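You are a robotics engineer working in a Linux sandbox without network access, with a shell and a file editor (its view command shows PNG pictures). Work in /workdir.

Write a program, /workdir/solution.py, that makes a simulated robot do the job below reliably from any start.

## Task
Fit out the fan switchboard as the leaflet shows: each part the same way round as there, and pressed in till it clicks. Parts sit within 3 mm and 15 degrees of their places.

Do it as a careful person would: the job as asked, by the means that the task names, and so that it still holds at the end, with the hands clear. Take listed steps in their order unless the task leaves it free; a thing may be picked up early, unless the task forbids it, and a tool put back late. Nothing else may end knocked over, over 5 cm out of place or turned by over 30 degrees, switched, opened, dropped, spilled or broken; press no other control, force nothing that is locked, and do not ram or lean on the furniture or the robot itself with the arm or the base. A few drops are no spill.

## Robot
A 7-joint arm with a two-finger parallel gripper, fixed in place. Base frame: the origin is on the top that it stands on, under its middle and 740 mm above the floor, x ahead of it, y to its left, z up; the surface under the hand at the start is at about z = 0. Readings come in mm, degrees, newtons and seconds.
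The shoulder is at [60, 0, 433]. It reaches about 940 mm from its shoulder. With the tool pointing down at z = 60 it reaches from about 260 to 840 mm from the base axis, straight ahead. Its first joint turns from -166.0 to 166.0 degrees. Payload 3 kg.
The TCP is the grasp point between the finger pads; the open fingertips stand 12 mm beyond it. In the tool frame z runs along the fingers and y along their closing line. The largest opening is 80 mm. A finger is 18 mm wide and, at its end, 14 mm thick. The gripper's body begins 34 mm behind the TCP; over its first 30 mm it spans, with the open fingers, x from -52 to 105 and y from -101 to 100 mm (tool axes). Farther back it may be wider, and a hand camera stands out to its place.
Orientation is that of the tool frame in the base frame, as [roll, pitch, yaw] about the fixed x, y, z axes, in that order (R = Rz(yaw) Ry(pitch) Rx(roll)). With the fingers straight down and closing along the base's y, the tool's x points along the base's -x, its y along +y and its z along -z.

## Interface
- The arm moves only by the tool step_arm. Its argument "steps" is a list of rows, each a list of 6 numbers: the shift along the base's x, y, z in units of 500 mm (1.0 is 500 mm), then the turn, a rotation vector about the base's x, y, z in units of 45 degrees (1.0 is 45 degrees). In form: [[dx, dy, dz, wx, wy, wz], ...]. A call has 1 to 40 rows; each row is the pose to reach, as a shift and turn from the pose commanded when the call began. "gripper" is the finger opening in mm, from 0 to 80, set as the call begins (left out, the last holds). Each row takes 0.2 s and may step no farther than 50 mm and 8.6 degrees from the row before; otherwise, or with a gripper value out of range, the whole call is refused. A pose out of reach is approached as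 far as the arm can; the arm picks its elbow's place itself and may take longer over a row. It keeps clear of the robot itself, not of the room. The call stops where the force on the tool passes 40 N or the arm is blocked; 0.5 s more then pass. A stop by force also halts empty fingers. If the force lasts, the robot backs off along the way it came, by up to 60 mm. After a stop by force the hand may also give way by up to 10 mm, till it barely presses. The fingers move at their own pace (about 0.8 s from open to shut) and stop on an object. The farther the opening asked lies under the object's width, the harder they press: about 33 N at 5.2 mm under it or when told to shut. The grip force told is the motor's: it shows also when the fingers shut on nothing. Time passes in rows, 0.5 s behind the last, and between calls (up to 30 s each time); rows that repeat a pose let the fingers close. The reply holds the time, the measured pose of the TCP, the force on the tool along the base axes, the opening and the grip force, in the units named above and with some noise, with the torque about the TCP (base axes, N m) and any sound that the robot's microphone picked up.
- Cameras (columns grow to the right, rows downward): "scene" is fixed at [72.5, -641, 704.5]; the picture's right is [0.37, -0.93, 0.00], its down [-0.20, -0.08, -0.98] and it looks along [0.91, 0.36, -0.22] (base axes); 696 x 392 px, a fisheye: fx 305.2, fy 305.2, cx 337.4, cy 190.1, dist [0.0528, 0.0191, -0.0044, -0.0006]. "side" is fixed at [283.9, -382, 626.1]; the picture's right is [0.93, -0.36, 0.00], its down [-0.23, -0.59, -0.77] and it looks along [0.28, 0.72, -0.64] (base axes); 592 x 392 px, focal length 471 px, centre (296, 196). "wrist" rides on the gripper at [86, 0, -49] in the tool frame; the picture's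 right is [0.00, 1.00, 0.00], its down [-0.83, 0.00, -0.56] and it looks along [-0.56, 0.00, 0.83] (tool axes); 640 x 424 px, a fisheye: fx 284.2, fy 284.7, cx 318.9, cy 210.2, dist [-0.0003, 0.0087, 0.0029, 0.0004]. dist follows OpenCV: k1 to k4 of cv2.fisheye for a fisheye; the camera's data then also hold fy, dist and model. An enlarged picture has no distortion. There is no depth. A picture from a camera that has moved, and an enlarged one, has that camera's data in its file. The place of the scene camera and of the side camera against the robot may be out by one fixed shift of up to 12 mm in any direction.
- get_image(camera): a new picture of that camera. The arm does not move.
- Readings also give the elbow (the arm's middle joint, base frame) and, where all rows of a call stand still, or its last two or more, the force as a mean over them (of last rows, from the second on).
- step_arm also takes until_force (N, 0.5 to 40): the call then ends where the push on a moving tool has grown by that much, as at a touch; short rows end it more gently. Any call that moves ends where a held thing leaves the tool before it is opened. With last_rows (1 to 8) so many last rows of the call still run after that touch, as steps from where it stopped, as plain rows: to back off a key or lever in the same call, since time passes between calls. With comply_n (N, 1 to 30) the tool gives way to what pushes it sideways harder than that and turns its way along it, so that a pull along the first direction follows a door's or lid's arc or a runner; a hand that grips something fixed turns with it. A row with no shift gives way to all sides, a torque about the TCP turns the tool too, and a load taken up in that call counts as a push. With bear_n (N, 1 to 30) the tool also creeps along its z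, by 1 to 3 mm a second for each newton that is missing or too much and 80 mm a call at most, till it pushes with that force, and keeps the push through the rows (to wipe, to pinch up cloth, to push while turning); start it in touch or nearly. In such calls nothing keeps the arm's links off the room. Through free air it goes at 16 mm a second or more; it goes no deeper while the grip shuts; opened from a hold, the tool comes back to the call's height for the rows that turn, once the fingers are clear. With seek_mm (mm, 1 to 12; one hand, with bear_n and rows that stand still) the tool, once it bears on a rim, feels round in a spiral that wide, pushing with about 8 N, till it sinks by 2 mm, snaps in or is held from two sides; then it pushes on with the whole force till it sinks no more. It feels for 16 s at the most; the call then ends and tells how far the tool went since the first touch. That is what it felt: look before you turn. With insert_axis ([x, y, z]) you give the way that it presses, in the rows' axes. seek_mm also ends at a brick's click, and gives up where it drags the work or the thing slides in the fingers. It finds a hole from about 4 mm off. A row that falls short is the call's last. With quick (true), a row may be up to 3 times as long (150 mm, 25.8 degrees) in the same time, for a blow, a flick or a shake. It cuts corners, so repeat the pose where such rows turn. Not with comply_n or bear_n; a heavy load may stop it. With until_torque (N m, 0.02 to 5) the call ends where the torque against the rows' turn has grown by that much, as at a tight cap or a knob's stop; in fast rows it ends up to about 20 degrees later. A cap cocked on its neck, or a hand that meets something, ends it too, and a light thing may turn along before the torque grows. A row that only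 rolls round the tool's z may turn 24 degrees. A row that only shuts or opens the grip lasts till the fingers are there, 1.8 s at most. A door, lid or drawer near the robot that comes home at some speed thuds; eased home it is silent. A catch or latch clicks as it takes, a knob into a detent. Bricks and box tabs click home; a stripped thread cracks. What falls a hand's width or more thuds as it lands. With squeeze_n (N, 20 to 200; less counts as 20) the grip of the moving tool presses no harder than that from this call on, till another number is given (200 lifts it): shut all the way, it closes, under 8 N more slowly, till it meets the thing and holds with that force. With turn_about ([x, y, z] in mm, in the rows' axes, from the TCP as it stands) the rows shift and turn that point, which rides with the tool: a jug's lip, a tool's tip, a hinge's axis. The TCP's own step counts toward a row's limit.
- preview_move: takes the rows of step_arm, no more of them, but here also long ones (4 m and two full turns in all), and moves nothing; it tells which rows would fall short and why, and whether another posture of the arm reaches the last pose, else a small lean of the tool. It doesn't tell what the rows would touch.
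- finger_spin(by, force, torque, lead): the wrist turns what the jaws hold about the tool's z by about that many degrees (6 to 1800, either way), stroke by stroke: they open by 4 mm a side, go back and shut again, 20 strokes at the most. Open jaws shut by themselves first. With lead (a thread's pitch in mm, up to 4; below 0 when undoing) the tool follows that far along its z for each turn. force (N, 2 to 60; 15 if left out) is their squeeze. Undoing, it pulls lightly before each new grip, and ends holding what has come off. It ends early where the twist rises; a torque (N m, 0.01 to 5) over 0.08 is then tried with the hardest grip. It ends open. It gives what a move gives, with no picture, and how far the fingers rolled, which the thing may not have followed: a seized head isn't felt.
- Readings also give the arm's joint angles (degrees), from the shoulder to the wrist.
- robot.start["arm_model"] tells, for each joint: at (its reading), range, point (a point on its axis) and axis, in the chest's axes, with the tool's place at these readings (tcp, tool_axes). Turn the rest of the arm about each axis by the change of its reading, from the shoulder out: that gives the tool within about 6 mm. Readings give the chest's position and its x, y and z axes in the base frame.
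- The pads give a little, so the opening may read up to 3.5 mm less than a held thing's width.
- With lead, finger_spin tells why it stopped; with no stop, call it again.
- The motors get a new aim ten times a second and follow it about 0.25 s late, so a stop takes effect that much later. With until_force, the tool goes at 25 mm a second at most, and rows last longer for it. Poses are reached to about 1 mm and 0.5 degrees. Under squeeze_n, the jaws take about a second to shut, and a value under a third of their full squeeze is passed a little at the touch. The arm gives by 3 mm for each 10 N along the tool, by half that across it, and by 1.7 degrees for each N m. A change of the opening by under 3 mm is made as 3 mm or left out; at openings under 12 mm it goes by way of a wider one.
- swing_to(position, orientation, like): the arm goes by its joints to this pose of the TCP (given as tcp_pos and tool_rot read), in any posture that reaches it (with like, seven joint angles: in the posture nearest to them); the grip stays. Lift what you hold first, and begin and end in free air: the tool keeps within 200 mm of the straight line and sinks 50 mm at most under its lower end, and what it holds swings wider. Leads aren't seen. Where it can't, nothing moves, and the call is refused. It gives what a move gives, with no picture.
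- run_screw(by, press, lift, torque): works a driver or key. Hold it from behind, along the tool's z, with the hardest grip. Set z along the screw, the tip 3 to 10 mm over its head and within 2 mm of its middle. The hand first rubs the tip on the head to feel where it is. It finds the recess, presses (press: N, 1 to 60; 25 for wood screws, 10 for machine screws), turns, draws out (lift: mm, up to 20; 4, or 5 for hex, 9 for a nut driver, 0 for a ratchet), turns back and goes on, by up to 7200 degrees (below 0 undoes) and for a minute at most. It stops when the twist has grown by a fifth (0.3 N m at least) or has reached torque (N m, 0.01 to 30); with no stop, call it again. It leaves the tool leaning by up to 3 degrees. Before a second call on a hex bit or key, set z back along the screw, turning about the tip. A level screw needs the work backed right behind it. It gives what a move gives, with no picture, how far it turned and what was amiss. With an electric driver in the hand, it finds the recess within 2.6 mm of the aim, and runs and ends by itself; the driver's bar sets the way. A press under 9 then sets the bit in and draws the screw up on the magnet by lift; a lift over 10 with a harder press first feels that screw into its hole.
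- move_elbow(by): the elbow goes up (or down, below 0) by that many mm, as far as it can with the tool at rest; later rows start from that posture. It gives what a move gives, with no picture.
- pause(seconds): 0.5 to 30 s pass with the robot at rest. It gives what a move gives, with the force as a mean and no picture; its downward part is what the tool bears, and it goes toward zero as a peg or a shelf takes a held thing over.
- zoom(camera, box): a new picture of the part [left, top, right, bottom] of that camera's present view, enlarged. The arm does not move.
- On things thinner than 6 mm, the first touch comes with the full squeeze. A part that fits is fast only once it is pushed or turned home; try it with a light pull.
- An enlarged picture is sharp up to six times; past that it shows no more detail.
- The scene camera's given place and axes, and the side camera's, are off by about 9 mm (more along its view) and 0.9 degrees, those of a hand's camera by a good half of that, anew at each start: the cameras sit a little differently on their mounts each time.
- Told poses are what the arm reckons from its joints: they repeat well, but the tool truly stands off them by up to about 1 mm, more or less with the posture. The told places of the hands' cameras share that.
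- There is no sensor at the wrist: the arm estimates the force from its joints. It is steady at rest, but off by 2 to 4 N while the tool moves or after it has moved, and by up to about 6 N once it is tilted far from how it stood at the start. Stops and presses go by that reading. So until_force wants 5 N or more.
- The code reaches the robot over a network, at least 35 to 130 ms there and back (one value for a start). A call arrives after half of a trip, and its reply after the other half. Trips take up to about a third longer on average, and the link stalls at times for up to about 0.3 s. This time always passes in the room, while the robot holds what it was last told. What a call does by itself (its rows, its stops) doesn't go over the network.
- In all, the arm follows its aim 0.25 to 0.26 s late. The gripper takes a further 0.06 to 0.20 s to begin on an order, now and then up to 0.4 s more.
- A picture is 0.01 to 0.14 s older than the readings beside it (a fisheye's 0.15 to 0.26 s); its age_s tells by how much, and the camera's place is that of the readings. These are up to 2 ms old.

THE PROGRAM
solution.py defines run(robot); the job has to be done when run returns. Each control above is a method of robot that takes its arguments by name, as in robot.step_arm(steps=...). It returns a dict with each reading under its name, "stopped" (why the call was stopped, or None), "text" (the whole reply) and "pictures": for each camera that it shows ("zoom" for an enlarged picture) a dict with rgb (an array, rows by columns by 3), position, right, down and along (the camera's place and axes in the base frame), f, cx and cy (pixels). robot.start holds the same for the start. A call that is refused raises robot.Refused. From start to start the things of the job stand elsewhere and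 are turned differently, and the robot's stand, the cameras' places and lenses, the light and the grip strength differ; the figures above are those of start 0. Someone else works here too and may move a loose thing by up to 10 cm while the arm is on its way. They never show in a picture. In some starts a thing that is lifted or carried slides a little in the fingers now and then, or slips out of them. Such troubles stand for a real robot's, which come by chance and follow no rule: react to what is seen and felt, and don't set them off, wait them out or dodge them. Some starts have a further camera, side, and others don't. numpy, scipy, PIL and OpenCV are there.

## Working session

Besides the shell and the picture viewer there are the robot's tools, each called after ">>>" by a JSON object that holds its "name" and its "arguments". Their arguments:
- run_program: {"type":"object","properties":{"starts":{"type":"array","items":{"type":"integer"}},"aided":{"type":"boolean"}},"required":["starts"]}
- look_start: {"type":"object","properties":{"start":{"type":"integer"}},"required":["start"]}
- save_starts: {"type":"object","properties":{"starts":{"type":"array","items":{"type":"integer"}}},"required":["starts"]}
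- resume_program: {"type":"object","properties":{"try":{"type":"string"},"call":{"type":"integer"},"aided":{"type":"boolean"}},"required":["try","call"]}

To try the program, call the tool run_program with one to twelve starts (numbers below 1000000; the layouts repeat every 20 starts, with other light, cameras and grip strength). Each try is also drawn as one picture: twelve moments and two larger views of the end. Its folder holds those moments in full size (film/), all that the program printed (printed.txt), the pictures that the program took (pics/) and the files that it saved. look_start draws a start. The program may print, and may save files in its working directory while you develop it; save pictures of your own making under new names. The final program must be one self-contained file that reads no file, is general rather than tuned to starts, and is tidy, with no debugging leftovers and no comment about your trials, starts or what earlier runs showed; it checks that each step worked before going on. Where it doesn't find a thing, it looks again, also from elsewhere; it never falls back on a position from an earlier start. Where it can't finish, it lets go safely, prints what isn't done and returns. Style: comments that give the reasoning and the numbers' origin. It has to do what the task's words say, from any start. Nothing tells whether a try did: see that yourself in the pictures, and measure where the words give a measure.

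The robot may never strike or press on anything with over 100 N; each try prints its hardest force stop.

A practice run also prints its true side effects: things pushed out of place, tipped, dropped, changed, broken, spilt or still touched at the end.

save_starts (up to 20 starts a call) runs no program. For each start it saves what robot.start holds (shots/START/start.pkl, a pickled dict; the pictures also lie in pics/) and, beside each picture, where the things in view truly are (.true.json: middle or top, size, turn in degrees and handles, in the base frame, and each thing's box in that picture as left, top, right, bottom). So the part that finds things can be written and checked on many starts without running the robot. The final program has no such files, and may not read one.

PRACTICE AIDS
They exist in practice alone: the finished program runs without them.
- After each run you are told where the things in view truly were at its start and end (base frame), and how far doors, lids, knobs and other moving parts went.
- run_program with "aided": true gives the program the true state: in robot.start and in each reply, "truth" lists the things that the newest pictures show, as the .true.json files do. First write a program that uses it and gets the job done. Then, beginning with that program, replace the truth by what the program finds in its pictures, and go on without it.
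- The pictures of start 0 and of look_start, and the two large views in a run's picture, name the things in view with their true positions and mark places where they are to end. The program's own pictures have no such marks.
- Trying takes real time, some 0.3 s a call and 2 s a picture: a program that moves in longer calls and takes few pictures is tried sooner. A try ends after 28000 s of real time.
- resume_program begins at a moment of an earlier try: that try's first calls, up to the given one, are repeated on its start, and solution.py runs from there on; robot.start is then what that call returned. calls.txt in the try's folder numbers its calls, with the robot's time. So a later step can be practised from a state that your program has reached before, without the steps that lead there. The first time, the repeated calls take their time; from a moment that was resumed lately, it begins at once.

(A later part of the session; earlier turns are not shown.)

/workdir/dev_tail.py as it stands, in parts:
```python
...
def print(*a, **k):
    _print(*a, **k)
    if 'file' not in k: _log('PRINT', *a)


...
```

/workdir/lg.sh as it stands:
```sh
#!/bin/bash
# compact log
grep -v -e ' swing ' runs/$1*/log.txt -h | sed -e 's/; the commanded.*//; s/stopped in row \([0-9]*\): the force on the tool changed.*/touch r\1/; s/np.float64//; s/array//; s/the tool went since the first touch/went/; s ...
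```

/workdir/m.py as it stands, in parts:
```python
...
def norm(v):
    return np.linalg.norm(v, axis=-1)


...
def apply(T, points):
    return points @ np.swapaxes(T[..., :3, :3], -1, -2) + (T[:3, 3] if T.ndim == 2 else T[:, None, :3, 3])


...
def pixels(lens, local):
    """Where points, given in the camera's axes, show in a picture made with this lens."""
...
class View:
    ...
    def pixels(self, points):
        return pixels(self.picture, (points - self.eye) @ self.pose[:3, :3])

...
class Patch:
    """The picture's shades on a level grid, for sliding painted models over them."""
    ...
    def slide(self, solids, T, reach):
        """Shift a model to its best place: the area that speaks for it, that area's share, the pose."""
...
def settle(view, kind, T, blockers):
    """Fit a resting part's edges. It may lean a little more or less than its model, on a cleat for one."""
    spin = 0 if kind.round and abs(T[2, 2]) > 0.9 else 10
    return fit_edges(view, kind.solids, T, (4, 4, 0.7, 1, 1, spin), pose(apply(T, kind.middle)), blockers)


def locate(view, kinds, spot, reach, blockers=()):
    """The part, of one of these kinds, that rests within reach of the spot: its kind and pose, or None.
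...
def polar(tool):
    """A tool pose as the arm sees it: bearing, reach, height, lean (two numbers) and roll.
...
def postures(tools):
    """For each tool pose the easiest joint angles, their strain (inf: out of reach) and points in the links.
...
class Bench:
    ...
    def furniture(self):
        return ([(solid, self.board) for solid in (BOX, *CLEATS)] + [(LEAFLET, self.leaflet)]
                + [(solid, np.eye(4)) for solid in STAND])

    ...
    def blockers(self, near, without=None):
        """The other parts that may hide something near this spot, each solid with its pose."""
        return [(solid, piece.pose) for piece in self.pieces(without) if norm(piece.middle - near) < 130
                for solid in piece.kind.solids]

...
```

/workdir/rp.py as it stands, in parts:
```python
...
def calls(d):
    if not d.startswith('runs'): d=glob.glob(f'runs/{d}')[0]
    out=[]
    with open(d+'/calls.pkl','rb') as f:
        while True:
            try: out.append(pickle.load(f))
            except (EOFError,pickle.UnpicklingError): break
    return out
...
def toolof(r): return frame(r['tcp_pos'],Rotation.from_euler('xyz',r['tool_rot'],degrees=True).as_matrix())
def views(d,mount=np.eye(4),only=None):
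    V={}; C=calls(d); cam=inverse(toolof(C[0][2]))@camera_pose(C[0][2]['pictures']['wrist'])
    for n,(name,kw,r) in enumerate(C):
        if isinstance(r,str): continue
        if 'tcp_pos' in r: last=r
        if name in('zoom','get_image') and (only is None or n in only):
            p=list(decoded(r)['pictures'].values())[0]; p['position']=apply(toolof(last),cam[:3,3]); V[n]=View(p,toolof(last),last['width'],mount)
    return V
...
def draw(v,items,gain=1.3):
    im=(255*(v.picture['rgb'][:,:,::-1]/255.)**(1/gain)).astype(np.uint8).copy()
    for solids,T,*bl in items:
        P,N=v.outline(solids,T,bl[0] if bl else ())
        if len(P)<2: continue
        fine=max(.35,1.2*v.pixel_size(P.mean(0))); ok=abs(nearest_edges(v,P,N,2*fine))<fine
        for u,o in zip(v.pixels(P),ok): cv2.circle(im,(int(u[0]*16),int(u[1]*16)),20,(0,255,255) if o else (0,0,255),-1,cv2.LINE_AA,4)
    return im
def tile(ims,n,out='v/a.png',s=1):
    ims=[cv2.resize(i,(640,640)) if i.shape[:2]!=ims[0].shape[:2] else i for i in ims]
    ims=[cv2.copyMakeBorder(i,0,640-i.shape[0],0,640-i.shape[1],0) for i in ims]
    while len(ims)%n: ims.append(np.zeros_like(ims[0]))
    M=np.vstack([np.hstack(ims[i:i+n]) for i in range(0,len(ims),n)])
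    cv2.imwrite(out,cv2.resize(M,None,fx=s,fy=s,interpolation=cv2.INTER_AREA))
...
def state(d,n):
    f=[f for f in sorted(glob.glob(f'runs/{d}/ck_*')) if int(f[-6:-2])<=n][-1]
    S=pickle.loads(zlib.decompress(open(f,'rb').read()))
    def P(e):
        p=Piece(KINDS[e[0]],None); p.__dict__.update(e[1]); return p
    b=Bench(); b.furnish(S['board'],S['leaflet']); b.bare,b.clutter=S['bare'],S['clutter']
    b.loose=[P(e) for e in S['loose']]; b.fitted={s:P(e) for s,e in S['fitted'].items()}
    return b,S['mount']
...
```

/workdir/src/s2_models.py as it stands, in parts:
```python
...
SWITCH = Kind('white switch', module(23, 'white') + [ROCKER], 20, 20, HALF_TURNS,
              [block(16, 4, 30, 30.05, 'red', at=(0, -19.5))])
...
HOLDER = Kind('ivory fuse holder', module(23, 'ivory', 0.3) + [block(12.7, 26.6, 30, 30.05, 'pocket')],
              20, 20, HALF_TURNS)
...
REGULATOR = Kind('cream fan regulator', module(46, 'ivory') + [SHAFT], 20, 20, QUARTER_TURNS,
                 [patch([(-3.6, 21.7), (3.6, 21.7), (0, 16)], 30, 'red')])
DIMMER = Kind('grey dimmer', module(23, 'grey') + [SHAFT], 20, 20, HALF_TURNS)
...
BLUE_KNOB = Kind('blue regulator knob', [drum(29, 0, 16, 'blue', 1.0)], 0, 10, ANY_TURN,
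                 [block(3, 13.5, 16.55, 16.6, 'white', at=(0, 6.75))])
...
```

>>> {"name": "run_program", "arguments": {"starts": [24,25,26,27,28,29]}}

```text
start 24: the program ran to its end; ended at 3630 s after 2221 calls; force stops 0; side effects: pressed on yard wall with the arm or base; picture: runs/016_start24/film.png
truly, at the start (base frame, mm): white switch module middle [451.0, -72.0, 11.0], turned 46.0 degrees; white switch module middle [27.0, -199.0, 11.0], turned -127.0 degrees; white switch module middle [425.0, -367.0, 11.0], turned 168.0 degrees; white switch module middle [276.0, -91.0, 11.0], turned 99.0 degrees; red indicator module middle [381.0, -179.0, 11.0], turned -145.0 degrees; ivory fuse holder middle [295.0, -10.0, 11.0], turned -108.0 degrees; cream fan regulator middle [138.0, -665.0, 20.0], turned 69.0 degrees; grey dimmer module middle [456.0, -667.0, 11.0], turned 102.0 degrees; white socket module middle [370.0, -525.0, 15.0], turned 119.0 degrees; green fuse carrier middle [95.0, -383.0, 8.0], turned 29.0 degrees; blue regulator knob middle [252.0, -652.0, 8.0], turned -8.0 degrees; black dimmer knob middle [202.0, -553.0, 8.0], turned 68.0 degrees; fan switchboard middle [283.0, -350.0, 23.0], turned -90.0 degrees
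truly, at the end (base frame, mm): white switch module middle [318.0, -364.0, 42.0], turned -90.0 degrees; white switch module middle [318.0, -304.0, 42.0], turned -90.0 degrees; white switch module middle [425.0, -367.0, 11.0], turned 168.0 degrees; white switch module middle [318.0, -274.0, 42.0], turned -90.0 degrees; red indicator module middle [318.0, -394.0, 41.0], turned 90.0 degrees; ivory fuse holder middle [318.0, -424.0, 39.0], turned 90.0 degrees; cream fan regulator middle [246.0, -286.0, 44.0], turned -90.0 degrees; grey dimmer module middle [246.0, -349.0, 44.0], turned 90.0 degrees; white socket module middle [246.0, -412.0, 39.0], turned -90.0 degrees; green fuse carrier middle [318.0, -424.0, 57.0], turned 91.0 degrees; blue regulator knob middle [246.0, -286.0, 63.0], turned -89.0 degrees; black dimmer knob middle [246.0, -349.0, 63.0], turned 158.0 degrees; fan switchboard middle [282.0, -349.0, 23.0], turned -90.0 degrees; leaflet middle [570.0, -340.0, 133.0], turned -91.0 degrees
s stopped: stopped in row 13: the arm was blocked (upper arm on something outside); the commanded pose is now the measured one.
Step 3: the arm was stopped: stopped in row 14: the arm was blocked (upper arm on something outside); the commanded pose is now the measured one.
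Step 3: the arm was stopped: stopped in row 4: the arm was blocked (upper arm on something outside); the commanded pose is now the measured one.
Step 3: the arm was stopped: stopped in row 7: the arm was blocked (upper arm on something outside); the commanded pose is now the measured one.
Step 3: the arm was stopped: stopped in row 8: the arm was blocked (upper arm on something outside); the commanded pose is now the measured one.
Step 4: the arm was stopped: stopped in row 8: the arm was blocked (upper arm on something outside); the commanded pose is now the measured one.
Step 4: the arm was stopped: stopped in row 9: the arm was blocked (upper arm on something outside); the commanded pose is now the measured one.
Step 4: the arm was stopped: stopped in row 10: the arm was blocked (upper arm on something outside); the commanded pose is now the measured one.
Step 4: the arm was stopped: stopped in row 12: the arm was blocked (upper arm on something outside); the commanded pose is now the measured one.
Step 4: the arm was stopped: stopped in row 13: the arm was blocked (upper arm on something outside); the commanded pose is now the measured one.
Step 4: the arm was stopped: stopped in row 13: the arm was blocked (upper arm on something outside); the commanded pose is now the measured one.
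Step 4: the arm was stopped: stopped in row 12: the arm was blocked (upper arm on something outside); the commanded pose is now the measured one.
Step 4: the arm was stopped: stopped in row 14: the arm was blocked (upper arm on something outside); the commanded pose is now the measured one.
Step 4: the arm was stopped: stopped in row 5: the arm was blocked (upper arm on something outside); the commanded pose is now the measured one.
Step 4: the arm was stopped: stopped in row 5: the arm was blocked (upper arm on something outside); the commanded pose is now the measured one.
Step 4: the arm was stopped: stopped in row 7: the arm was blocked (upper arm on something outside); the commanded pose is now the measured one.
Step 4: the arm was stopped: stopped in row 8: the arm was blocked (upper arm on something outside); the commanded pose is now the measured one.
Not fitted: white switch.
calls 2221 cpu 183

start 25: the program ran to its end; ended at 1699 s after 1148 calls; force stops 0; side effects: none; picture: runs/016_start25/film.png
truly, at the start (base frame, mm): white switch module middle [755.0, 381.0, 11.0], turned -102.0 degrees; white switch module middle [674.0, 145.0, 11.0], turned -154.0 degrees; white switch module middle [409.0, 346.0, 11.0], turned 93.0 degrees; white switch module middle [535.0, 5.0, 11.0], turned 123.0 degrees; red indicator module middle [490.0, 367.0, 11.0], turned 155.0 degrees; ivory fuse holder middle [627.0, 272.0, 11.0], turned 86.0 degrees; cream fan regulator middle [293.0, -41.0, 20.0], turned 53.0 degrees; grey dimmer module middle [234.0, 195.0, 11.0], turned 93.0 degrees; white socket module middle [185.0, 38.0, 15.0], turned -87.0 degrees; green fuse carrier middle [382.0, 263.0, 8.0], turned -35.0 degrees; blue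 regulator knob middle [281.0, 88.0, 8.0], turned 5.0 degrees; black dimmer knob middle [219.0, -86.0, 8.0], turned 83.0 degrees; fan switchboard middle [483.0, 153.0, 23.0], turned -135.0 degrees
truly, at the end (base frame, mm): white switch module middle [498.0, 116.0, 42.0], turned -135.0 degrees; white switch module middle [519.0, 137.0, 42.0], turned -135.0 degrees; white switch module middle [540.0, 158.0, 42.0], turned -135.0 degrees; white switch module middle [561.0, 180.0, 42.0], turned -134.0 degrees; red indicator module middle [477.0, 95.0, 41.0], turned 45.0 degrees; ivory fuse holder middle [455.0, 74.0, 39.0], turned -135.0 degrees; cream fan regulator middle [502.0, 222.0, 44.0], turned -135.0 degrees; grey dimmer module middle [457.0, 178.0, 44.0], turned 45.0 degrees; white socket module middle [187.0, 38.0, 15.0], turned -68.0 degrees; green fuse carrier middle [456.0, 73.0, 57.0], turned 45.0 degrees; blue regulator knob middle [502.0, 222.0, 63.0], turned -134.0 degrees; black dimmer knob middle [457.0, 178.0, 64.0], turned 111.0 degrees; leaflet middle [694.0, -58.0, 133.0], turned -135.0 degrees; fan switchboard middle [483.0, 152.0, 23.0], turned -135.0 degrees
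Step 2: the white switch is not where it was.
Step 10: the fingers did not close on the white socket as planned.
Step 10: the white socket cannot be got at.
Step 10: the white socket cannot be got at.
Step 10: the white socket cannot be got at.
Step 10: the white socket cannot be got at.
Step 10: the white socket cannot be got at.
Step 10: the white socket cannot be got at.
Step 10: the white socket cannot be got at.
Step 10: the white socket cannot be got at.
Step 10: the white socket cannot be got at.
Step 10: the white socket cannot be got at.
Step 10: the white socket cannot be got at.
Step 10: the white socket cannot be got at.
Step 10: the white socket cannot be got at.
Step 10: the white socket cannot be got at.
Step 10: the white socket cannot be got at.
Step 10: the white socket cannot be got at.
Step 10: the white socket cannot be got at.
Step 10: the white socket cannot be got at.
Step 10: the white socket cannot be got at.
Step 10: the white socket cannot be got at.
Step 10: the white socket cannot be got at.
Step 10: the white socket cannot be got at.
Step 10: the white socket cannot be got at.
Step 10: the white socket cannot be got at.
Step 10: the white socket cannot be got at.
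Not fitted: white socket.
calls 1148 cpu 166

start 26: the program ran to its end; ended at 1219 s after 717 calls; force stops 1, the hardest at 40 N; side effects: none; picture: runs/016_start26/film.png
truly, at the start (base frame, mm): white switch module middle [700.0, 118.0, 11.0], turned 106.0 degrees; white switch module middle [469.0, 279.0, 11.0], turned 63.0 degrees; white switch module middle [501.0, 357.0, 11.0], turned -44.0 degrees; white switch module middle [674.0, 253.0, 11.0], turned 114.0 degrees; red indicator module middle [538.0, 423.0, 11.0], turned 0.0 degrees; ivory fuse holder middle [605.0, 340.0, 11.0], turned -138.0 degrees; cream fan regulator middle [299.0, 178.0, 20.0], turned -72.0 degrees; grey dimmer module middle [517.0, -69.0, 11.0], turned 133.0 degrees; white socket module middle [586.0, 11.0, 15.0], turned 48.0 degrees; green fuse carrier middle [750.0, 181.0, 8.0], turned 103.0 degrees; blue regulator knob middle [345.0, 51.0, 8.0], turned 158.0 degrees; black dimmer knob middle [346.0, -10.0, 8.0], turned -135.0 degrees; leaflet middle [692.0, -113.0, 133.0], turned -132.0 degrees; fan switchboard middle [518.0, 118.0, 23.0], turned -135.0 degrees; red scrap tray middle [168.0, -190.0, 12.0], turned -135.0 degrees
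truly, at the end (base frame, mm): white switch module middle [555.0, 102.0, 42.0], turned -135.0 degrees; white switch module middle [597.0, 144.0, 42.0], turned -135.0 degrees; white switch module middle [576.0, 123.0, 42.0], turned -135.0 degrees; white switch module middle [533.0, 81.0, 42.0], turned -135.0 degrees; red indicator module middle [512.0, 60.0, 41.0], turned -135.0 degrees; ivory fuse holder middle [491.0, 38.0, 39.0], turned -134.0 degrees; cream fan regulator middle [537.0, 187.0, 44.0], turned -135.0 degrees; grey dimmer module middle [493.0, 142.0, 44.0], turned 45.0 degrees; white socket module middle [448.0, 98.0, 39.0], turned -135.0 degrees; green fuse carrier middle [491.0, 38.0, 57.0], turned 45.0 degrees; blue regulator knob middle [537.0, 187.0, 63.0], turned -134.0 degrees; black dimmer knob middle [493.0, 142.0, 64.0], turned -155.0 degrees; fan switchboard middle [518.0, 117.0, 23.0], turned -135.0 degrees; leaflet middle [692.0, -113.0, 133.0], turned -132.0 degrees
Step 6: the part in view is a cream fan regulator.
Step 12: the blue regulator knob is not where it was.
All parts are fitted.
calls 717 cpu 60

start 27: the program ran to its end; ended at 1115 s after 655 calls; force stops 0; side effects: none; picture: runs/016_start27/film.png
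truly, at the start (base frame, mm): white switch module middle [717.0, 198.0, 11.0], turned -178.0 degrees; white switch module middle [353.0, 388.0, 11.0], turned -166.0 degrees; white switch module middle [822.0, 365.0, 11.0], turned -78.0 degrees; white switch module middle [516.0, 382.0, 11.0], turned 43.0 degrees; red indicator module middle [338.0, 266.0, 11.0], turned -104.0 degrees; ivory fuse holder middle [688.0, 357.0, 11.0], turned 78.0 degrees; cream fan regulator middle [505.0, -9.0, 20.0], turned 107.0 degrees; grey dimmer module middle [293.0, -19.0, 11.0], turned 141.0 degrees; white socket module middle [412.0, 43.0, 15.0], turned 125.0 degrees; green fuse carrier middle [492.0, 455.0, 8.0], turned 151.0 degrees; blue regulator knob middle [284.0, 145.0, 8.0], turned 87.0 degrees; black dimmer knob middle [211.0, 189.0, 8.0], turned 94.0 degrees
truly, at the end (base frame, mm): white switch module middle [554.0, 175.0, 42.0], turned -135.0 degrees; white switch module middle [596.0, 217.0, 42.0], turned -135.0 degrees; white switch module middle [533.0, 153.0, 42.0], turned -135.0 degrees; white switch module middle [575.0, 196.0, 42.0], turned -135.0 degrees; red indicator module middle [512.0, 132.0, 41.0], turned -135.0 degrees; ivory fuse holder middle [490.0, 111.0, 39.0], turned -134.0 degrees; cream fan regulator middle [537.0, 259.0, 44.0], turned -135.0 degrees; grey dimmer module middle [492.0, 215.0, 44.0], turned 45.0 degrees; white socket module middle [448.0, 170.0, 39.0], turned -135.0 degrees; green fuse carrier middle [490.0, 111.0, 57.0], turned 46.0 degrees; blue regulator knob middle [537.0, 259.0, 63.0], turned -135.0 degrees; black dimmer knob middle [492.0, 215.0, 63.0], turned 48.0 degrees; fan switchboard middle [518.0, 189.0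, 23.0], turned -135.0 degrees; leaflet middle [736.0, -17.0, 133.0], turned -136.0 degrees
Step 10: the white socket is not where it was.
Step 10: the arm was stopped: stopped in row 4: the held thing left the tool; the commanded pose is now the measured one.
Step 10: the arm was stopped: stopped in row 4: the held thing left the tool; the commanded pose is now the measured one.
All parts are fitted.
calls 655 cpu 52

start 28: the program ran to its end; ended at 1313 s after 748 calls; force stops 0; side effects: none; picture: runs/016_start28/film.png
truly, at the start (base frame, mm): white switch module middle [660.0, -230.0, 11.0], turned 5.0 degrees; white switch module middle [426.0, -155.0, 11.0], turned 57.0 degrees; white switch module middle [244.0, -171.0, 11.0], turned -108.0 degrees; white switch module middle [502.0, -439.0, 11.0], turned -55.0 degrees; red indicator module middle [692.0, -386.0, 11.0], turned 76.0 degrees; ivory fuse holder middle [534.0, -359.0, 11.0], turned 34.0 degrees; cream fan regulator middle [8.0, -225.0, 20.0], turned 8.0 degrees; grey dimmer module middle [393.0, -432.0, 11.0], turned 33.0 degrees; white socket module middle [137.0, -366.0, 15.0], turned 154.0 degrees; green fuse carrier middle [646.0, -295.0, 8.0], turned -78.0 degrees; blue regulator knob middle [34.0, -428.0, 8.0], turned -19.0 degrees; black dimmer knob middle [62.0, -265.0, 8.0], turned 104.0 degrees; leaflet middle [350.0, -582.0, 133.0], turned 180.0 degrees; fan switchboard middle [350.0, -283.0, 23.0], turned 180.0 degrees
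truly, at the end (base frame, mm): white switch module middle [365.0, -319.0, 42.0], turned -179.0 degrees; white switch module middle [425.0, -319.0, 42.0], turned -179.0 degrees; white switch module middle [335.0, -319.0, 42.0], turned -180.0 degrees; white switch module middle [395.0, -319.0, 42.0], turned -179.0 degrees; red indicator module middle [305.0, -320.0, 41.0], turned -179.0 degrees; ivory fuse holder middle [275.0, -320.0, 39.0], turned 0.0 degrees; cream fan regulator middle [412.0, -247.0, 44.0], turned -179.0 degrees; grey dimmer module middle [349.0, -247.0, 44.0], turned 1.0 degrees; white socket module middle [286.0, -248.0, 39.0], turned -180.0 degrees; green fuse carrier middle [275.0, -320.0, 57.0], turned 0.0 degrees; blue regulator knob middle [412.0, -247.0, 63.0], turned 179.0 degrees; black dimmer knob middle [349.0, -247.0, 63.0], turned 104.0 degrees; fan switchboard middle [349.0, -283.0, 23.0], turned -180.0 degrees; leaflet middle [350.0, -582.0, 133.0], turned 180.0 degrees
Step 1: the fingers met something on the way down.
Step 4: the arm was stopped: stopped in row 12: the held thing left the tool; the commanded pose is now the measured one.
Step 6: the arm was stopped: stopped in row 5: the held thing left the tool; the commanded pose is now the measured one.
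Step 8: the marks on the cream fan regulator cannot be read.
All parts are fitted.
calls 748 cpu 68

start 29: the program ran to its end; ended at 1236 s after 720 calls; force stops 1, the hardest at 40 N; side effects: none; picture: runs/016_start29/film.png
truly, at the start (base frame, mm): white switch module middle [741.0, 87.0, 11.0], turned 109.0 degrees; white switch module middle [707.0, 232.0, 11.0], turned 64.0 degrees; white switch module middle [703.0, 368.0, 11.0], turned 87.0 degrees; white switch module middle [445.0, 331.0, 11.0], turned 39.0 degrees; red indicator module middle [584.0, 330.0, 11.0], turned -145.0 degrees; ivory fuse holder middle [584.0, 512.0, 11.0], turned 65.0 degrees; cream fan regulator middle [311.0, 264.0, 20.0], turned 89.0 degrees; grey dimmer module middle [255.0, 95.0, 11.0], turned 43.0 degrees; white socket module middle [233.0, 182.0, 15.0], turned 110.0 degrees; green fuse carrier middle [624.0, 97.0, 8.0], turned 4.0 degrees; blue regulator knob middle [442.0, -97.0, 8.0], turned -177.0 degrees; black dimmer knob middle [234.0, -123.0, 8.0], turned -98.0 degrees; fan switchboard middle [448.0, 118.0, 23.0], turned -135.0 degrees
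truly, at the end (base frame, mm): white switch module middle [461.0, 83.0, 42.0], turned -135.0 degrees; white switch module middle [504.0, 125.0, 42.0], turned -135.0 degrees; white switch module middle [483.0, 104.0, 42.0], turned -134.0 degrees; white switch module middle [525.0, 146.0, 42.0], turned -135.0 degrees; red indicator module middle [440.0, 61.0, 41.0], turned 45.0 degrees; ivory fuse holder middle [419.0, 40.0, 39.0], turned 46.0 degrees; cream fan regulator middle [466.0, 188.0, 44.0], turned -135.0 degrees; grey dimmer module middle [421.0, 144.0, 44.0], turned -134.0 degrees; white socket module middle [377.0, 99.0, 39.0], turned -135.0 degrees; green fuse carrier middle [419.0, 40.0, 57.0], turned 46.0 degrees; blue regulator knob middle [466.0, 188.0, 63.0], turned -135.0 degrees; black dimmer knob middle [421.0, 144.0, 63.0], turned -23.0 degrees; fan switchboard middle [447.0, 118.0, 23.0], turned -135.0 degrees; leaflet middle [606.0, -144.0, 133.0], turned -135.0 degrees
Step 1: the part in view is a grey dimmer.
Step 2: the fingers did not close on the white switch as planned.
All parts are fitted.
calls 720 cpu 70
```

```bash
cd /workdir; python sm.py 016 | cut -c1-170 | head -90
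```

```text
## runs/016_start24 83 moves 11 fitted 0 pv calls 2221 cpu 183 ['mount [-2.  -3.2  0.4] [-0.3  0.5  0.5] 12 parts leaflet [ 570.  -333.9    0. ] up1.00 y-2']
    SETBACK 62 in confirm the white switch is not where it was
    SETBACK 126 in confirm the part in view is a grey dimmer
    SETBACK 145 in confirm the part in view is a grey dimmer
    SETBACK 164 in confirm the part in view is a grey dimmer
    call 336 t 554.6 {} [503.4, 6.4, 65.6] F [-1.5, 2.7, 0.4] w 45.0 stopped in row 11: the arm was blocked (upper arm on something outside); the commanded pos
    SETBACK 336 in travel the arm was stopped: stopped in row 11: the arm was blocked (upper arm on something outside); the commanded pose is now the measured one
    call 367 t 601.0 {} [502.1, 5.7, 66.0] F [-1.5, 3.1, -0.5] w 45.0 stopped in row 13: the arm was blocked (upper arm on something outside); the commanded pos
    SETBACK 367 in travel the arm was stopped: stopped in row 13: the arm was blocked (upper arm on something outside); the commanded pose is now the measured one
    call 394 t 646.5 {} [503.1, 4.4, 67.5] F [-2.5, 3.0, -0.2] w 45.0 stopped in row 13: the arm was blocked (upper arm on something outside); the commanded pos
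    SETBACK 394 in travel the arm was stopped: stopped in row 13: the arm was blocked (upper arm on something outside); the commanded pose is now the measured one
    call 427 t 695.5 {} [507.0, 6.0, 67.4] F [-2.2, 1.6, -0.7] w 45.0 stopped in row 4: the arm was blocked (upper arm on something outside); the commanded pose
    call 452 t 736.6 {} [505.5, 7.2, 66.0] F [-2.7, 2.6, -1.1] w 45.0 stopped in row 5: the arm was blocked (upper arm on something outside); the commanded pose
    call 481 t 781.6 {} [504.5, 7.7, 67.1] F [-2.0, 2.4, 0.6] w 45.0 stopped in row 7: the arm was blocked (upper arm on something outside); the commanded pose
    call 506 t 822.8 {} [504.4, 6.5, 66.6] F [-2.6, 3.7, -0.9] w 45.0 stopped in row 8: the arm was blocked (upper arm on something outside); the commanded pose
    call 532 t 865.7 {} [505.0, 6.2, 65.7] F [-2.2, 1.8, -1.1] w 45.0 stopped in row 8: the arm was blocked (upper arm on something outside); the commanded pose
    call 558 t 908.9 {} [503.5, 5.1, 66.0] F [-1.4, 1.7, -1.2] w 45.0 stopped in row 10: the arm was blocked (upper arm on something outside); the commanded pos
    call 585 t 953.3 {} [505.2, 2.7, 69.0] F [-1.2, 0.9, 0.2] w 45.0 stopped in row 12: the arm was blocked (upper arm on something outside); the commanded pos
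    call 618 t 1001.3 {} [507.9, 6.9, 68.1] F [-1.6, 2.5, -1.0] w 45.0 stopped in row 4: the arm was blocked (upper arm on something outside); the commanded pose
    call 647 t 1044.5 {} [506.2, 7.7, 66.8] F [-2.3, 2.3, -0.7] w 45.0 stopped in row 5: the arm was blocked (upper arm on something outside); the commanded pose
    call 672 t 1086.0 {} [505.6, 5.0, 66.4] F [-1.6, 1.2, -0.8] w 45.0 stopped in row 7: the arm was blocked (upper arm on something outside); the commanded pose
    call 700 t 1133.5 {} [504.2, 5.9, 66.1] F [-1.8, 2.3, -0.5] w 45.0 stopped in row 8: the arm was blocked (upper arm on something outside); the commanded pose
    call 726 t 1175.3 {} [505.5, 7.7, 65.7] F [-1.5, 1.3, -0.6] w 45.0 stopped in row 9: the arm was blocked (upper arm on something outside); the commanded pose
    call 756 t 1221.9 {} [503.4, 6.7, 66.3] F [-2.2, 1.9, 0.1] w 45.0 stopped in row 9: the arm was blocked (upper arm on something outside); the commanded pose
    call 786 t 1269.3 {} [503.9, 5.7, 67.5] F [-2.1, 3.3, -0.1] w 45.0 stopped in row 10: the arm was blocked (upper arm on something outside); the commanded pos
    call 813 t 1314.1 {} [503.7, 6.9, 66.6] F [-1.7, 1.3, -0.9] w 45.0 stopped in row 13: the arm was blocked (upper arm on something outside); the commanded pos
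    SETBACK 1157 in take the fingers met something on the way down
   PRINT Not fitted: white switch.
## runs/016_start25 54 moves 11 fitted 222 pv calls 1148 cpu 166 ['mount [ 7.2 -1.6  2.3] [ 0.4  0.5 -0.1] 13 parts leaflet [691.8 -57.4   0. ] up1.00 y-45']
    SETBACK 147 in confirm the white switch is not where it was
    line_up 452 in hand [-0.5 0.1 -3.7] [-0. 0. 0.] [0.94, 0.93] home [-1.5 -0.9 41.4] [ 0.1 -0.1 0.2]
    line_up 518 in hand [ 0.7 -0.3 -5.4] [0.2 0.3 0.1] [0.35, 0.89] home [-0.2 0.4 39.5] [ 0. 0.3 -0.2]
    SETBACK 621 in take the fingers did not close on the white socket as planned
    SETBACK 663 in advance the white socket cannot be got at
    SETBACK 678 in advance the white socket cannot be got at
    SETBACK 699 in advance the white socket cannot be got at
    verify 873 [-0.1 0.1 1.1] [-0.1 -0.1 -0. ] [0.9, 0.98] NOCLICK
    call 901 t 1442.5 {'bear_n': 30, 'seek_mm': 3} [502.6, 222.6, 68.6] F [-0.1, 3.5, -1.3] w 27.7 went: [-0.6, -2.6, -1.3]|heard: snap|stopped in row 10: it sank and bea
   PRINT Not fitted: white socket.
## runs/016_start26 28 moves 12 fitted 0 pv calls 717 cpu 60 ['mount [ 1.7  0.5 -0.2] [ 0.2 -0.9  0.2] 12 parts leaflet [ 693.5 -106.5    0. ] up1.00 y-43']
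    call 335 t 590.4 {'until_force': 8} [529.0, 421.6, 15.2] F [-0.2, 0.9, 2.1] w 59.2 stopped in row 11: the force on the tool passed its limit at 40 N (the readings are
    SETBACK 376 in confirm the part in view is a cream fan regulator
    verify 657 [ 0.2 -0.3 1. ] [ 0.1 0.1 -0. ] [0.87, 0.98] NOCLICK
    SETBACK 667 in confirm the blue regulator knob is not where it was
## runs/016_start27 27 moves 12 fitted 2 pv calls 655 cpu 52 ['mount [-2.5 -3.4 -3.8] [ 0.2 -0.2 -0.3] 12 parts leaflet [730.7 -19.5   0. ] up1.00 y-45']
    SETBACK 523 in confirm the white socket is not where it was
    call 544 t 933.2 {} [474.4, 13.3, 133.6] F [1.3, 0.0, 0.7] w 0.0 stopped in row 4: the held thing left the tool; the commanded pose is now the measured one
    SETBACK 544 in travel the arm was stopped: stopped in row 4: the held thing left the tool; the commanded pose is now the measured one
    call 559 t 953.7 {} [484.0, 8.4, 54.9] F [1.4, 0.9, -1.3] w 20.7 stopped in row 4: the held thing left the tool; the commanded pose is now the measured one
    SETBACK 559 in take the arm was stopped: stopped in row 4: the held thing left the tool; the commanded pose is now the measured one
## runs/016_start28 30 moves 12 fitted 0 pv calls 748 cpu 68 ['mount [-0.8 -3.2  5.4] [ 0.1 -0.3 -0.6] 12 parts leaflet [ 349.8 -578.3    0. ] up1.00 y-90']
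    SETBACK 82 in take the fingers met something on the way down
    call 296 t 533.3 {} [496.3, -83.9, 83.8] F [1.1, -1.4, -0.7] w 12.2 stopped in row 12: the held thing left the tool; the commanded pose is now the measured on
    SETBACK 296 in travel the arm was stopped: stopped in row 12: the held thing left the tool; the commanded pose is now the measured one
    call 447 t 804.4 {} [586.7, -180.2, 133.9] F [2.0, -0.5, 1.3] w 12.2 stopped in row 5: the held thing left the tool; the commanded pose is now the measured one
    SETBACK 447 in travel the arm was stopped: stopped in row 5: the held thing left the tool; the commanded pose is now the measured one
    SETBACK 550 in confirm the marks on the cream fan regulator cannot be read
    line_up 591 in hand [ 0.6 0.5 -2.2] [ 0.1 -0.4 0.1] [0.91, 0.91] home [-0.2 1. 42.7] [-0.4 -0.2 0.3]
## runs/016_start29 28 moves 12 fitted 0 pv calls 720 cpu 70 ['mount [-1.9  1.7 -0.3] [-0.1 -0.  -0.3] 12 parts leaflet [ 600.9 -145.8    0. ] up1.00 y-45']
    SETBACK 70 in confirm the part in view is a grey dimmer
    SETBACK 150 in take the fingers did not close on the white switch as planned
    call 550 t 954.4 {'until_force': 8} [253.1, 91.8, 15.2] F [-0.6, -0.8, 0.0] w 59.3 stopped in row 11: the force on the tool passed its limit at 40 N (the readings are
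```

View /workdir/runs/016_start24/film.png

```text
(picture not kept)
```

```bash
cd /workdir; python - <<'E'
from rp import *
C=calls('016_start24')
for n in range(328,340):
    nm,kw,r=C[n]
    if 'joint angles' in r:
        T=toolof(r); j,s,l=postures(T[None]); print(n,nm,len(kw.get('steps',[])),polar(T).round(),r['joint angles'],r['elbow'],'model',j[0].round(),s.round(1))
print(C[336][2]['text'][:400])
for d,a,b in (('016_start25',858,874),('016_start26',642,658)):
  C=calls(d)
  for n in range(a,b):
    nm,kw,r=C[n]
    if nm=='step_arm': print(n,{k:(round(v,1)) for k,v in kw.items() if k!='steps'},r['tcp_pos'],r['wrist_force'],r['width'],[l[:70] for l in r['text'].split('\n') if l.startswith(('heard','stopped','the tool'))])
E
./lg.sh 016_start25 200 | grep -A12 'step 10 black' | grep -e take -e line_up -e press;  ./lg.sh 016_start26 200 | grep -A14 'step 10 black' | grep -e take -e line_up -e press
```

```text
329 step_arm 2 [   1.  450.   61.  -13.   24. -208.] [-7.2, 40.1, 10.3, 122.3, -26.3, 46.5, -183.9] [325.1, -19.0, 623.0] model [   8.   39.   -4.  123.  -13.   44. -193.] [0.]
330 step_arm 11 [   1.  449.   15.  -13.   24. -208.] [-6.3, 47.1, 8.8, 118.8, -28.4, 43.3, -182.1] [346.9, -19.1, 587.9] model [   9.   46.   -5.  120.  -12.   40. -193.] [0.]
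331 step_arm 2 [   1.  449.   15.  -13.   24. -208.] [-6.3, 47.1, 8.8, 118.8, -28.4, 43.2, -182.2] [346.9, -19.1, 587.9] model [   9.   46.   -5.  120.  -12.   40. -193.] [0.]
332 step_arm 3 [   1.  449.   35.  -13.   24. -208.] [-7.0, 44.0, 9.7, 120.6, -27.9, 44.6, -182.7] [338.0, -20.1, 603.9] model [   9.   43.   -4.  122.  -12.   41. -193.] [0.]
334 step_arm 15 [   1.  446.   66.  -30.   26. -134.] [17.5, 42.1, -8.1, 119.5, -24.3, 53.3, -104.4] [323.1, 71.0, 612.9] model [  17.   42.   -8.  119.  -25.   53. -104.] [0.2]
336 step_arm 14 [  1. 443.  66. -43.  27. -82.] [31.2, 47.5, -17.7, 115.6, -22.8, 60.0, -49.2] [317.9, 127.1, 589.2] model [ 22.  46.  -9. 115. -30.  63. -44.] [0.2]
337 step_arm 4 [  1. 443.  66. -43.  27. -82.] [31.2, 47.5, -17.7, 115.6, -22.8, 60.0, -49.2] [317.9, 127.0, 588.0] model [ 22.  46.  -9. 115. -30.  63. -44.] [0.2]
338 step_arm 2 [  1. 443.  66. -43.  27. -82.] [31.2, 47.5, -17.7, 115.6, -22.8, 60.0, -49.2] [317.9, 127.0, 588.0] model [ 22.  46.  -9. 115. -30.  63. -44.] [0.2]
339 step_arm 4 [  1. 443.  91. -43.  27. -82.] [31.6, 43.7, -18.2, 117.6, -23.4, 61.7, -49.7] [308.0, 121.8, 607.2] model [ 21.  42.  -8. 117. -31.  65. -44.] [0.2]
clock: 554.6
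tcp_pos: [503.4, 6.4, 65.6]
tool_rot: [153.1, -45.0, -86.2]
wrist_force: [-1.5, 2.7, 0.4]
torque: [-0.2, -0.01, 0.32]
width: 45.0
finger_force: 38.2
joint angles: [31.2, 47.5, -17.7, 115.6, -22.8, 60.0, -49.2]
elbow: [317.9, 127.1, 589.2]
joints allow a turn about the tool's z of: [220.0, -180.0]
the upper arm leant on something, up to 27 N
chest position: [-0.1, -0.2, 433.1]
chest ax
859 {} [456.2, 180.4, 82.4] [-1.4, 1.4, 0.8] 17.3 []
860 {'until_force': 8} [457.0, 180.0, 69.0] [0.0, 3.4, 0.7] 17.3 ['stopped in row 4: the force on the tool changed by as much as was aske']
861 {} [457.1, 179.9, 69.1] [0.3, 3.4, -0.9] 17.3 []
862 {'bear_n': 30, 'seek_mm': 3} [458.5, 180.8, 67.4] [-1.7, 2.1, 10.1] 17.3 ['the tool went since the first touch: [1.5, 0.8, -1.6]', 'stopped in row 10: it sank and bears again, or is held from two sides;']
863 {} [458.3, 180.6, 69.3] [-0.7, 3.2, -0.7] 17.3 []
864 {'bear_n': 30} [458.8, 181.0, 66.9] [-8.7, -2.3, 28.9] 17.3 []
865 {} [458.7, 181.0, 67.2] [-1.1, 1.3, 6.8] 17.3 []
866 {'gripper': np.float64(26.1)} [458.7, 180.9, 67.3] [1.2, 1.8, 0.6] 26.3 []
867 {} [457.0, 180.6, 67.1] [4.9, 1.7, 3.2] 25.9 []
868 {'gripper': 0} [456.1, 179.9, 67.0] [-1.5, 4.1, 2.6] 17.3 []
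869 {'bear_n': 30} [456.2, 180.0, 66.8] [-9.1, 0.0, 30.2] 17.3 []
870 {} [456.2, 179.9, 66.9] [-1.7, 3.1, 5.5] 17.3 []
871 {'gripper': np.float64(27.1)} [455.9, 180.0, 67.0] [-1.1, 2.4, 1.0] 27.4 []
872 {} [456.5, 180.2, 110.1] [-0.1, 2.1, -0.5] 27.4 []
643 {} [490.4, 142.9, 83.8] [0.1, -0.1, 1.5] 17.2 []
644 {'until_force': 8} [491.6, 143.6, 73.9] [0.2, 1.3, 0.9] 17.2 ['stopped in row 5: the force on the tool changed by as much as was aske']
645 {} [491.7, 143.6, 74.2] [-0.1, 1.2, 0.9] 17.2 []
646 {'bear_n': 30, 'seek_mm': 3} [492.9, 144.2, 66.6] [-0.4, 0.5, 6.5] 17.2 ['the tool went since the first touch: [1.1, 0.8, -2.3]', 'stopped in row 10: it sank and bears again, or is held from two sides;']
647 {} [492.7, 144.2, 67.4] [0.8, 0.7, 0.1] 17.2 []
648 {'bear_n': 30} [493.3, 144.4, 66.0] [-10.3, -2.9, 31.3] 17.2 []
649 {} [493.2, 144.3, 66.3] [-1.8, -0.6, 6.7] 17.2 []
650 {'gripper': np.float64(26.1)} [493.1, 144.3, 66.4] [-0.1, 0.6, 1.1] 26.4 []
651 {} [490.7, 143.2, 66.3] [0.7, 0.8, 0.4] 26.4 []
652 {'gripper': 0} [490.7, 143.2, 66.3] [1.0, 1.1, 0.3] 17.2 []
653 {'bear_n': 30} [491.1, 143.4, 66.1] [-9.4, -1.5, 30.0] 17.2 []
654 {} [491.0, 143.3, 66.2] [0.6, 1.0, 5.2] 17.2 []
655 {'gripper': np.float64(27.1)} [490.9, 143.3, 66.3] [0.4, 1.0, 0.6] 27.2 []
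656 {} [490.5, 143.4, 109.5] [0.0, -0.3, 0.5] 27.2 []
 take 854 [ 44. 557. 14. 0. 0. -16.] w 18.1 reads 17.3 cost 0.0
 line_up 858 in hand [0.2 0.8 0.2] [-0.6 0.3 -0. ] [1.0, 1.0] home [ 1.6 0.6 34.9] [-0.2 -0.8 -0. ]
 press 870 True [0.3 0.1 0.7] [-0.2 0.1 0.1] F [-1.7, 3.1, 5.5]
 take 638 [ -2. 286. 13. 0. 0. -32.] w 18.1 reads 17.2 cost 0.5
 line_up 642 in hand [ 0.7 -0.2 -0.3] [-0. -0. -0.] [1.0, 1.0] home [ 1.6 1.1 34.5] [0.1 0. 0.4]
 press 654 True [-0.2 -0. 1.7] [ 0.1 -0.4 0.1] F [0.6, 1.0, 5.2]
```

```bash
cd /workdir; ./lg.sh 016_start24 130 | grep -e '^==' -e scan -e SETBACK | head -22; ./lg.sh 016_start29 150 | grep -e '^==' -e scan -e SETBACK | head -12; cat > t1.py <<'E'
from rp import *
ims=[]
for d,n in (('016_start24',62),('016_start24',126),('016_start24',164),('016_start29',70),('016_start26',376),('016_start26',667)):
    b,mount=state(d,n-1); v=views(d,mount,{n})[n]
    p=min(b.loose,key=lambda p:norm(v.pixels(p.middle)-320)+norm(p.middle-v.eye))
    bl=b.furniture()+b.blockers(p.middle,p); ims.append(draw(v,[(p.kind.solids,p.pose)],1))
    a=Patch(v,p.middle*(1,1,0)+12*Z,1.25,bl); print(d,n,p.kind.name,v.table)
    for k in (SWITCH,DIMMER,HOLDER,REGULATOR,BLUE_KNOB):
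        r=locate(v,[k],p.middle*(1,1,0),25,bl)
        if r: print('   ',k.name,np.round(a.slide(k.solids,r[1],0)[:2],2),round(settle(v,k,r[1],bl)[1],2),apply(r[1],k.middle),round(r[1][2,2],1))
tile(ims,3,s=.7)
E
python t1.py
```

```text
 scan 28 [ 113. -460.] + ['green fuse carrier [ 95. -383. 8.] up-0.0', 'black dimmer knob [ 203. -554. 8.] up1.0', 'white socket [
 scan 32 [ 153. -680.] + ['cream fan regulator [ 138. -665. 13.] up1.0'] - []
 scan 36 [ 403. -680.] + ['grey dimmer [ 455. -661. 11.] up0.1'] - []
 scan 40 [ 413. -460.] + ['white switch [ 423. -367. 11.] up0.1'] - []
 scan 44 [ 413. -240.] + ['white switch [453. -70. 11.] up0.1', 'red indicator [ 380. -181. 11.] up0.1'] - []
 scan 48 [414. -10.] + ['white switch [275. -88. 11.] up0.1', 'ivory fuse holder [295. -11. 11.] up0.1'] - []
 scan 48 [144. -10.] + [] - []
 scan 54 [ 113. -240.] + ['white switch [ 26. -199. 11.] up0.1'] - []
== 54 t80 step 0 white switch [ 16.6 -210.3 9. ] up0.12 y143
 SETBACK 62 in confirm the white switch is not where it was
 scan 71 [ 31. -192.] + ['white switch [ 76. -277. 11.] up0.1'] - []
== 71 t109 step 0 white switch [272.7 -73.8 9.1] up0.12 y9
== 93 t151 step 0 white switch [ 100. -508. 0.] up1.00 y155
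== 115 t186 step 1 white switch [ 66.4 -288.1 9.1] up0.12 y137
 SETBACK 126 in confirm the part in view is a grey dimmer
 scan 135 [ 83. -270.] + ['white switch [ 76. -277. 11.] up0.1'] - ['grey dimmer']
== 135 t223 step 1 white switch [ 66.3 -288.2 9.1] up0.12 y137
 SETBACK 145 in confirm the part in view is a grey dimmer
 scan 156 [ 82. -271.] + ['white switch [ 76. -277. 11.] up0.1'] - ['grey dimmer']
== 156 t255 step 1 white switch [ 66.4 -288. 9.1] up0.12 y137
 SETBACK 164 in confirm the part in view is a grey dimmer
 scan 175 [ 83. -270.] + ['white switch [ 76. -277. 11.] up0.1'] - ['grey dimmer']
 scan 38 [250. 160.] + ['white socket [234. 183. 14.] up1.0', 'white socket [311. 264. 13.] up1.0', 'grey dimmer [260. 99. 11.] up0.1'] - []
 scan 38 [123. -24.] + [] - []
 scan 44 [ 299. -201.] + ['blue regulator knob [442. -97. 8.] up1.0', 'black dimmer knob [ 234. -124. 8.] up1.0'] - []
 scan 48 [462. -52.] + ['green fuse carrier [624. 97. 8.] up-0.0'] - []
 scan 54 [617. 104.] + ['white switch [709. 235. 11.] up0.1', 'white switch [446. 331. 11.] up0.1', 'red indicator [582. 328. 11.] up0.1'] - []
 scan 58 [780. 266.] + ['white switch [704. 370. 11.] up0.1', 'white switch [740. 89. 11.] up0.1'] - []
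 scan 62 [589. 457.] + ['ivory fuse holder [584. 513. 11.] up0.1'] - []
 scan 66 [405. 316.] + [] - []
== 66 t111 step 0 white switch [456.4 341.5 9.1] up0.12 y-46
 SETBACK 70 in confirm the part in view is a grey dimmer
 scan 77 [439. 324.] + ['white switch [447. 333. 11.] up0.1'] - ['grey dimmer']
== 77 t126 step 0 white switch [458. 342.4 9.1] up0.12 y-50
016_start24 62 white switch [ 4.32 -0.23 -0.07]
016_start24 126 white switch [ 4.72 -0.22 -0.06]
    white switch [1256.21    0.64] 0.77 [  76.   -277.63   10.72] 0.1
    grey dimmer [1318.32    0.66] 0.79 [  75.39 -278.25   10.63] 0.1
016_start24 164 white switch [ 4.73 -0.22 -0.06]
    white switch [1279.58    0.65] 0.77 [  76.26 -277.87   10.64] 0.1
    grey dimmer [1293.76    0.66] 0.81 [  75.67 -278.48   10.54] 0.1
016_start29 70 white switch [ 4.66 -0.13 -0.2 ]
    white switch [1530.47    0.69] 0.78 [447.32 332.75  10.7 ] 0.1
    grey dimmer [1422.2     0.64] 0.83 [448.15 333.43  10.45] 0.1
016_start26 376 ivory fuse holder [ 4.67 -0.19 -0.17]
    ivory fuse holder [2046.39    0.87] 0.58 [303.51 166.91  14.23] 1.0
    cream fan regulator [3177.88    0.83] 0.96 [299.85 177.63  13.05] 1.0
016_start26 667 blue regulator knob [ 4.55 -0.17 -0.16]
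```

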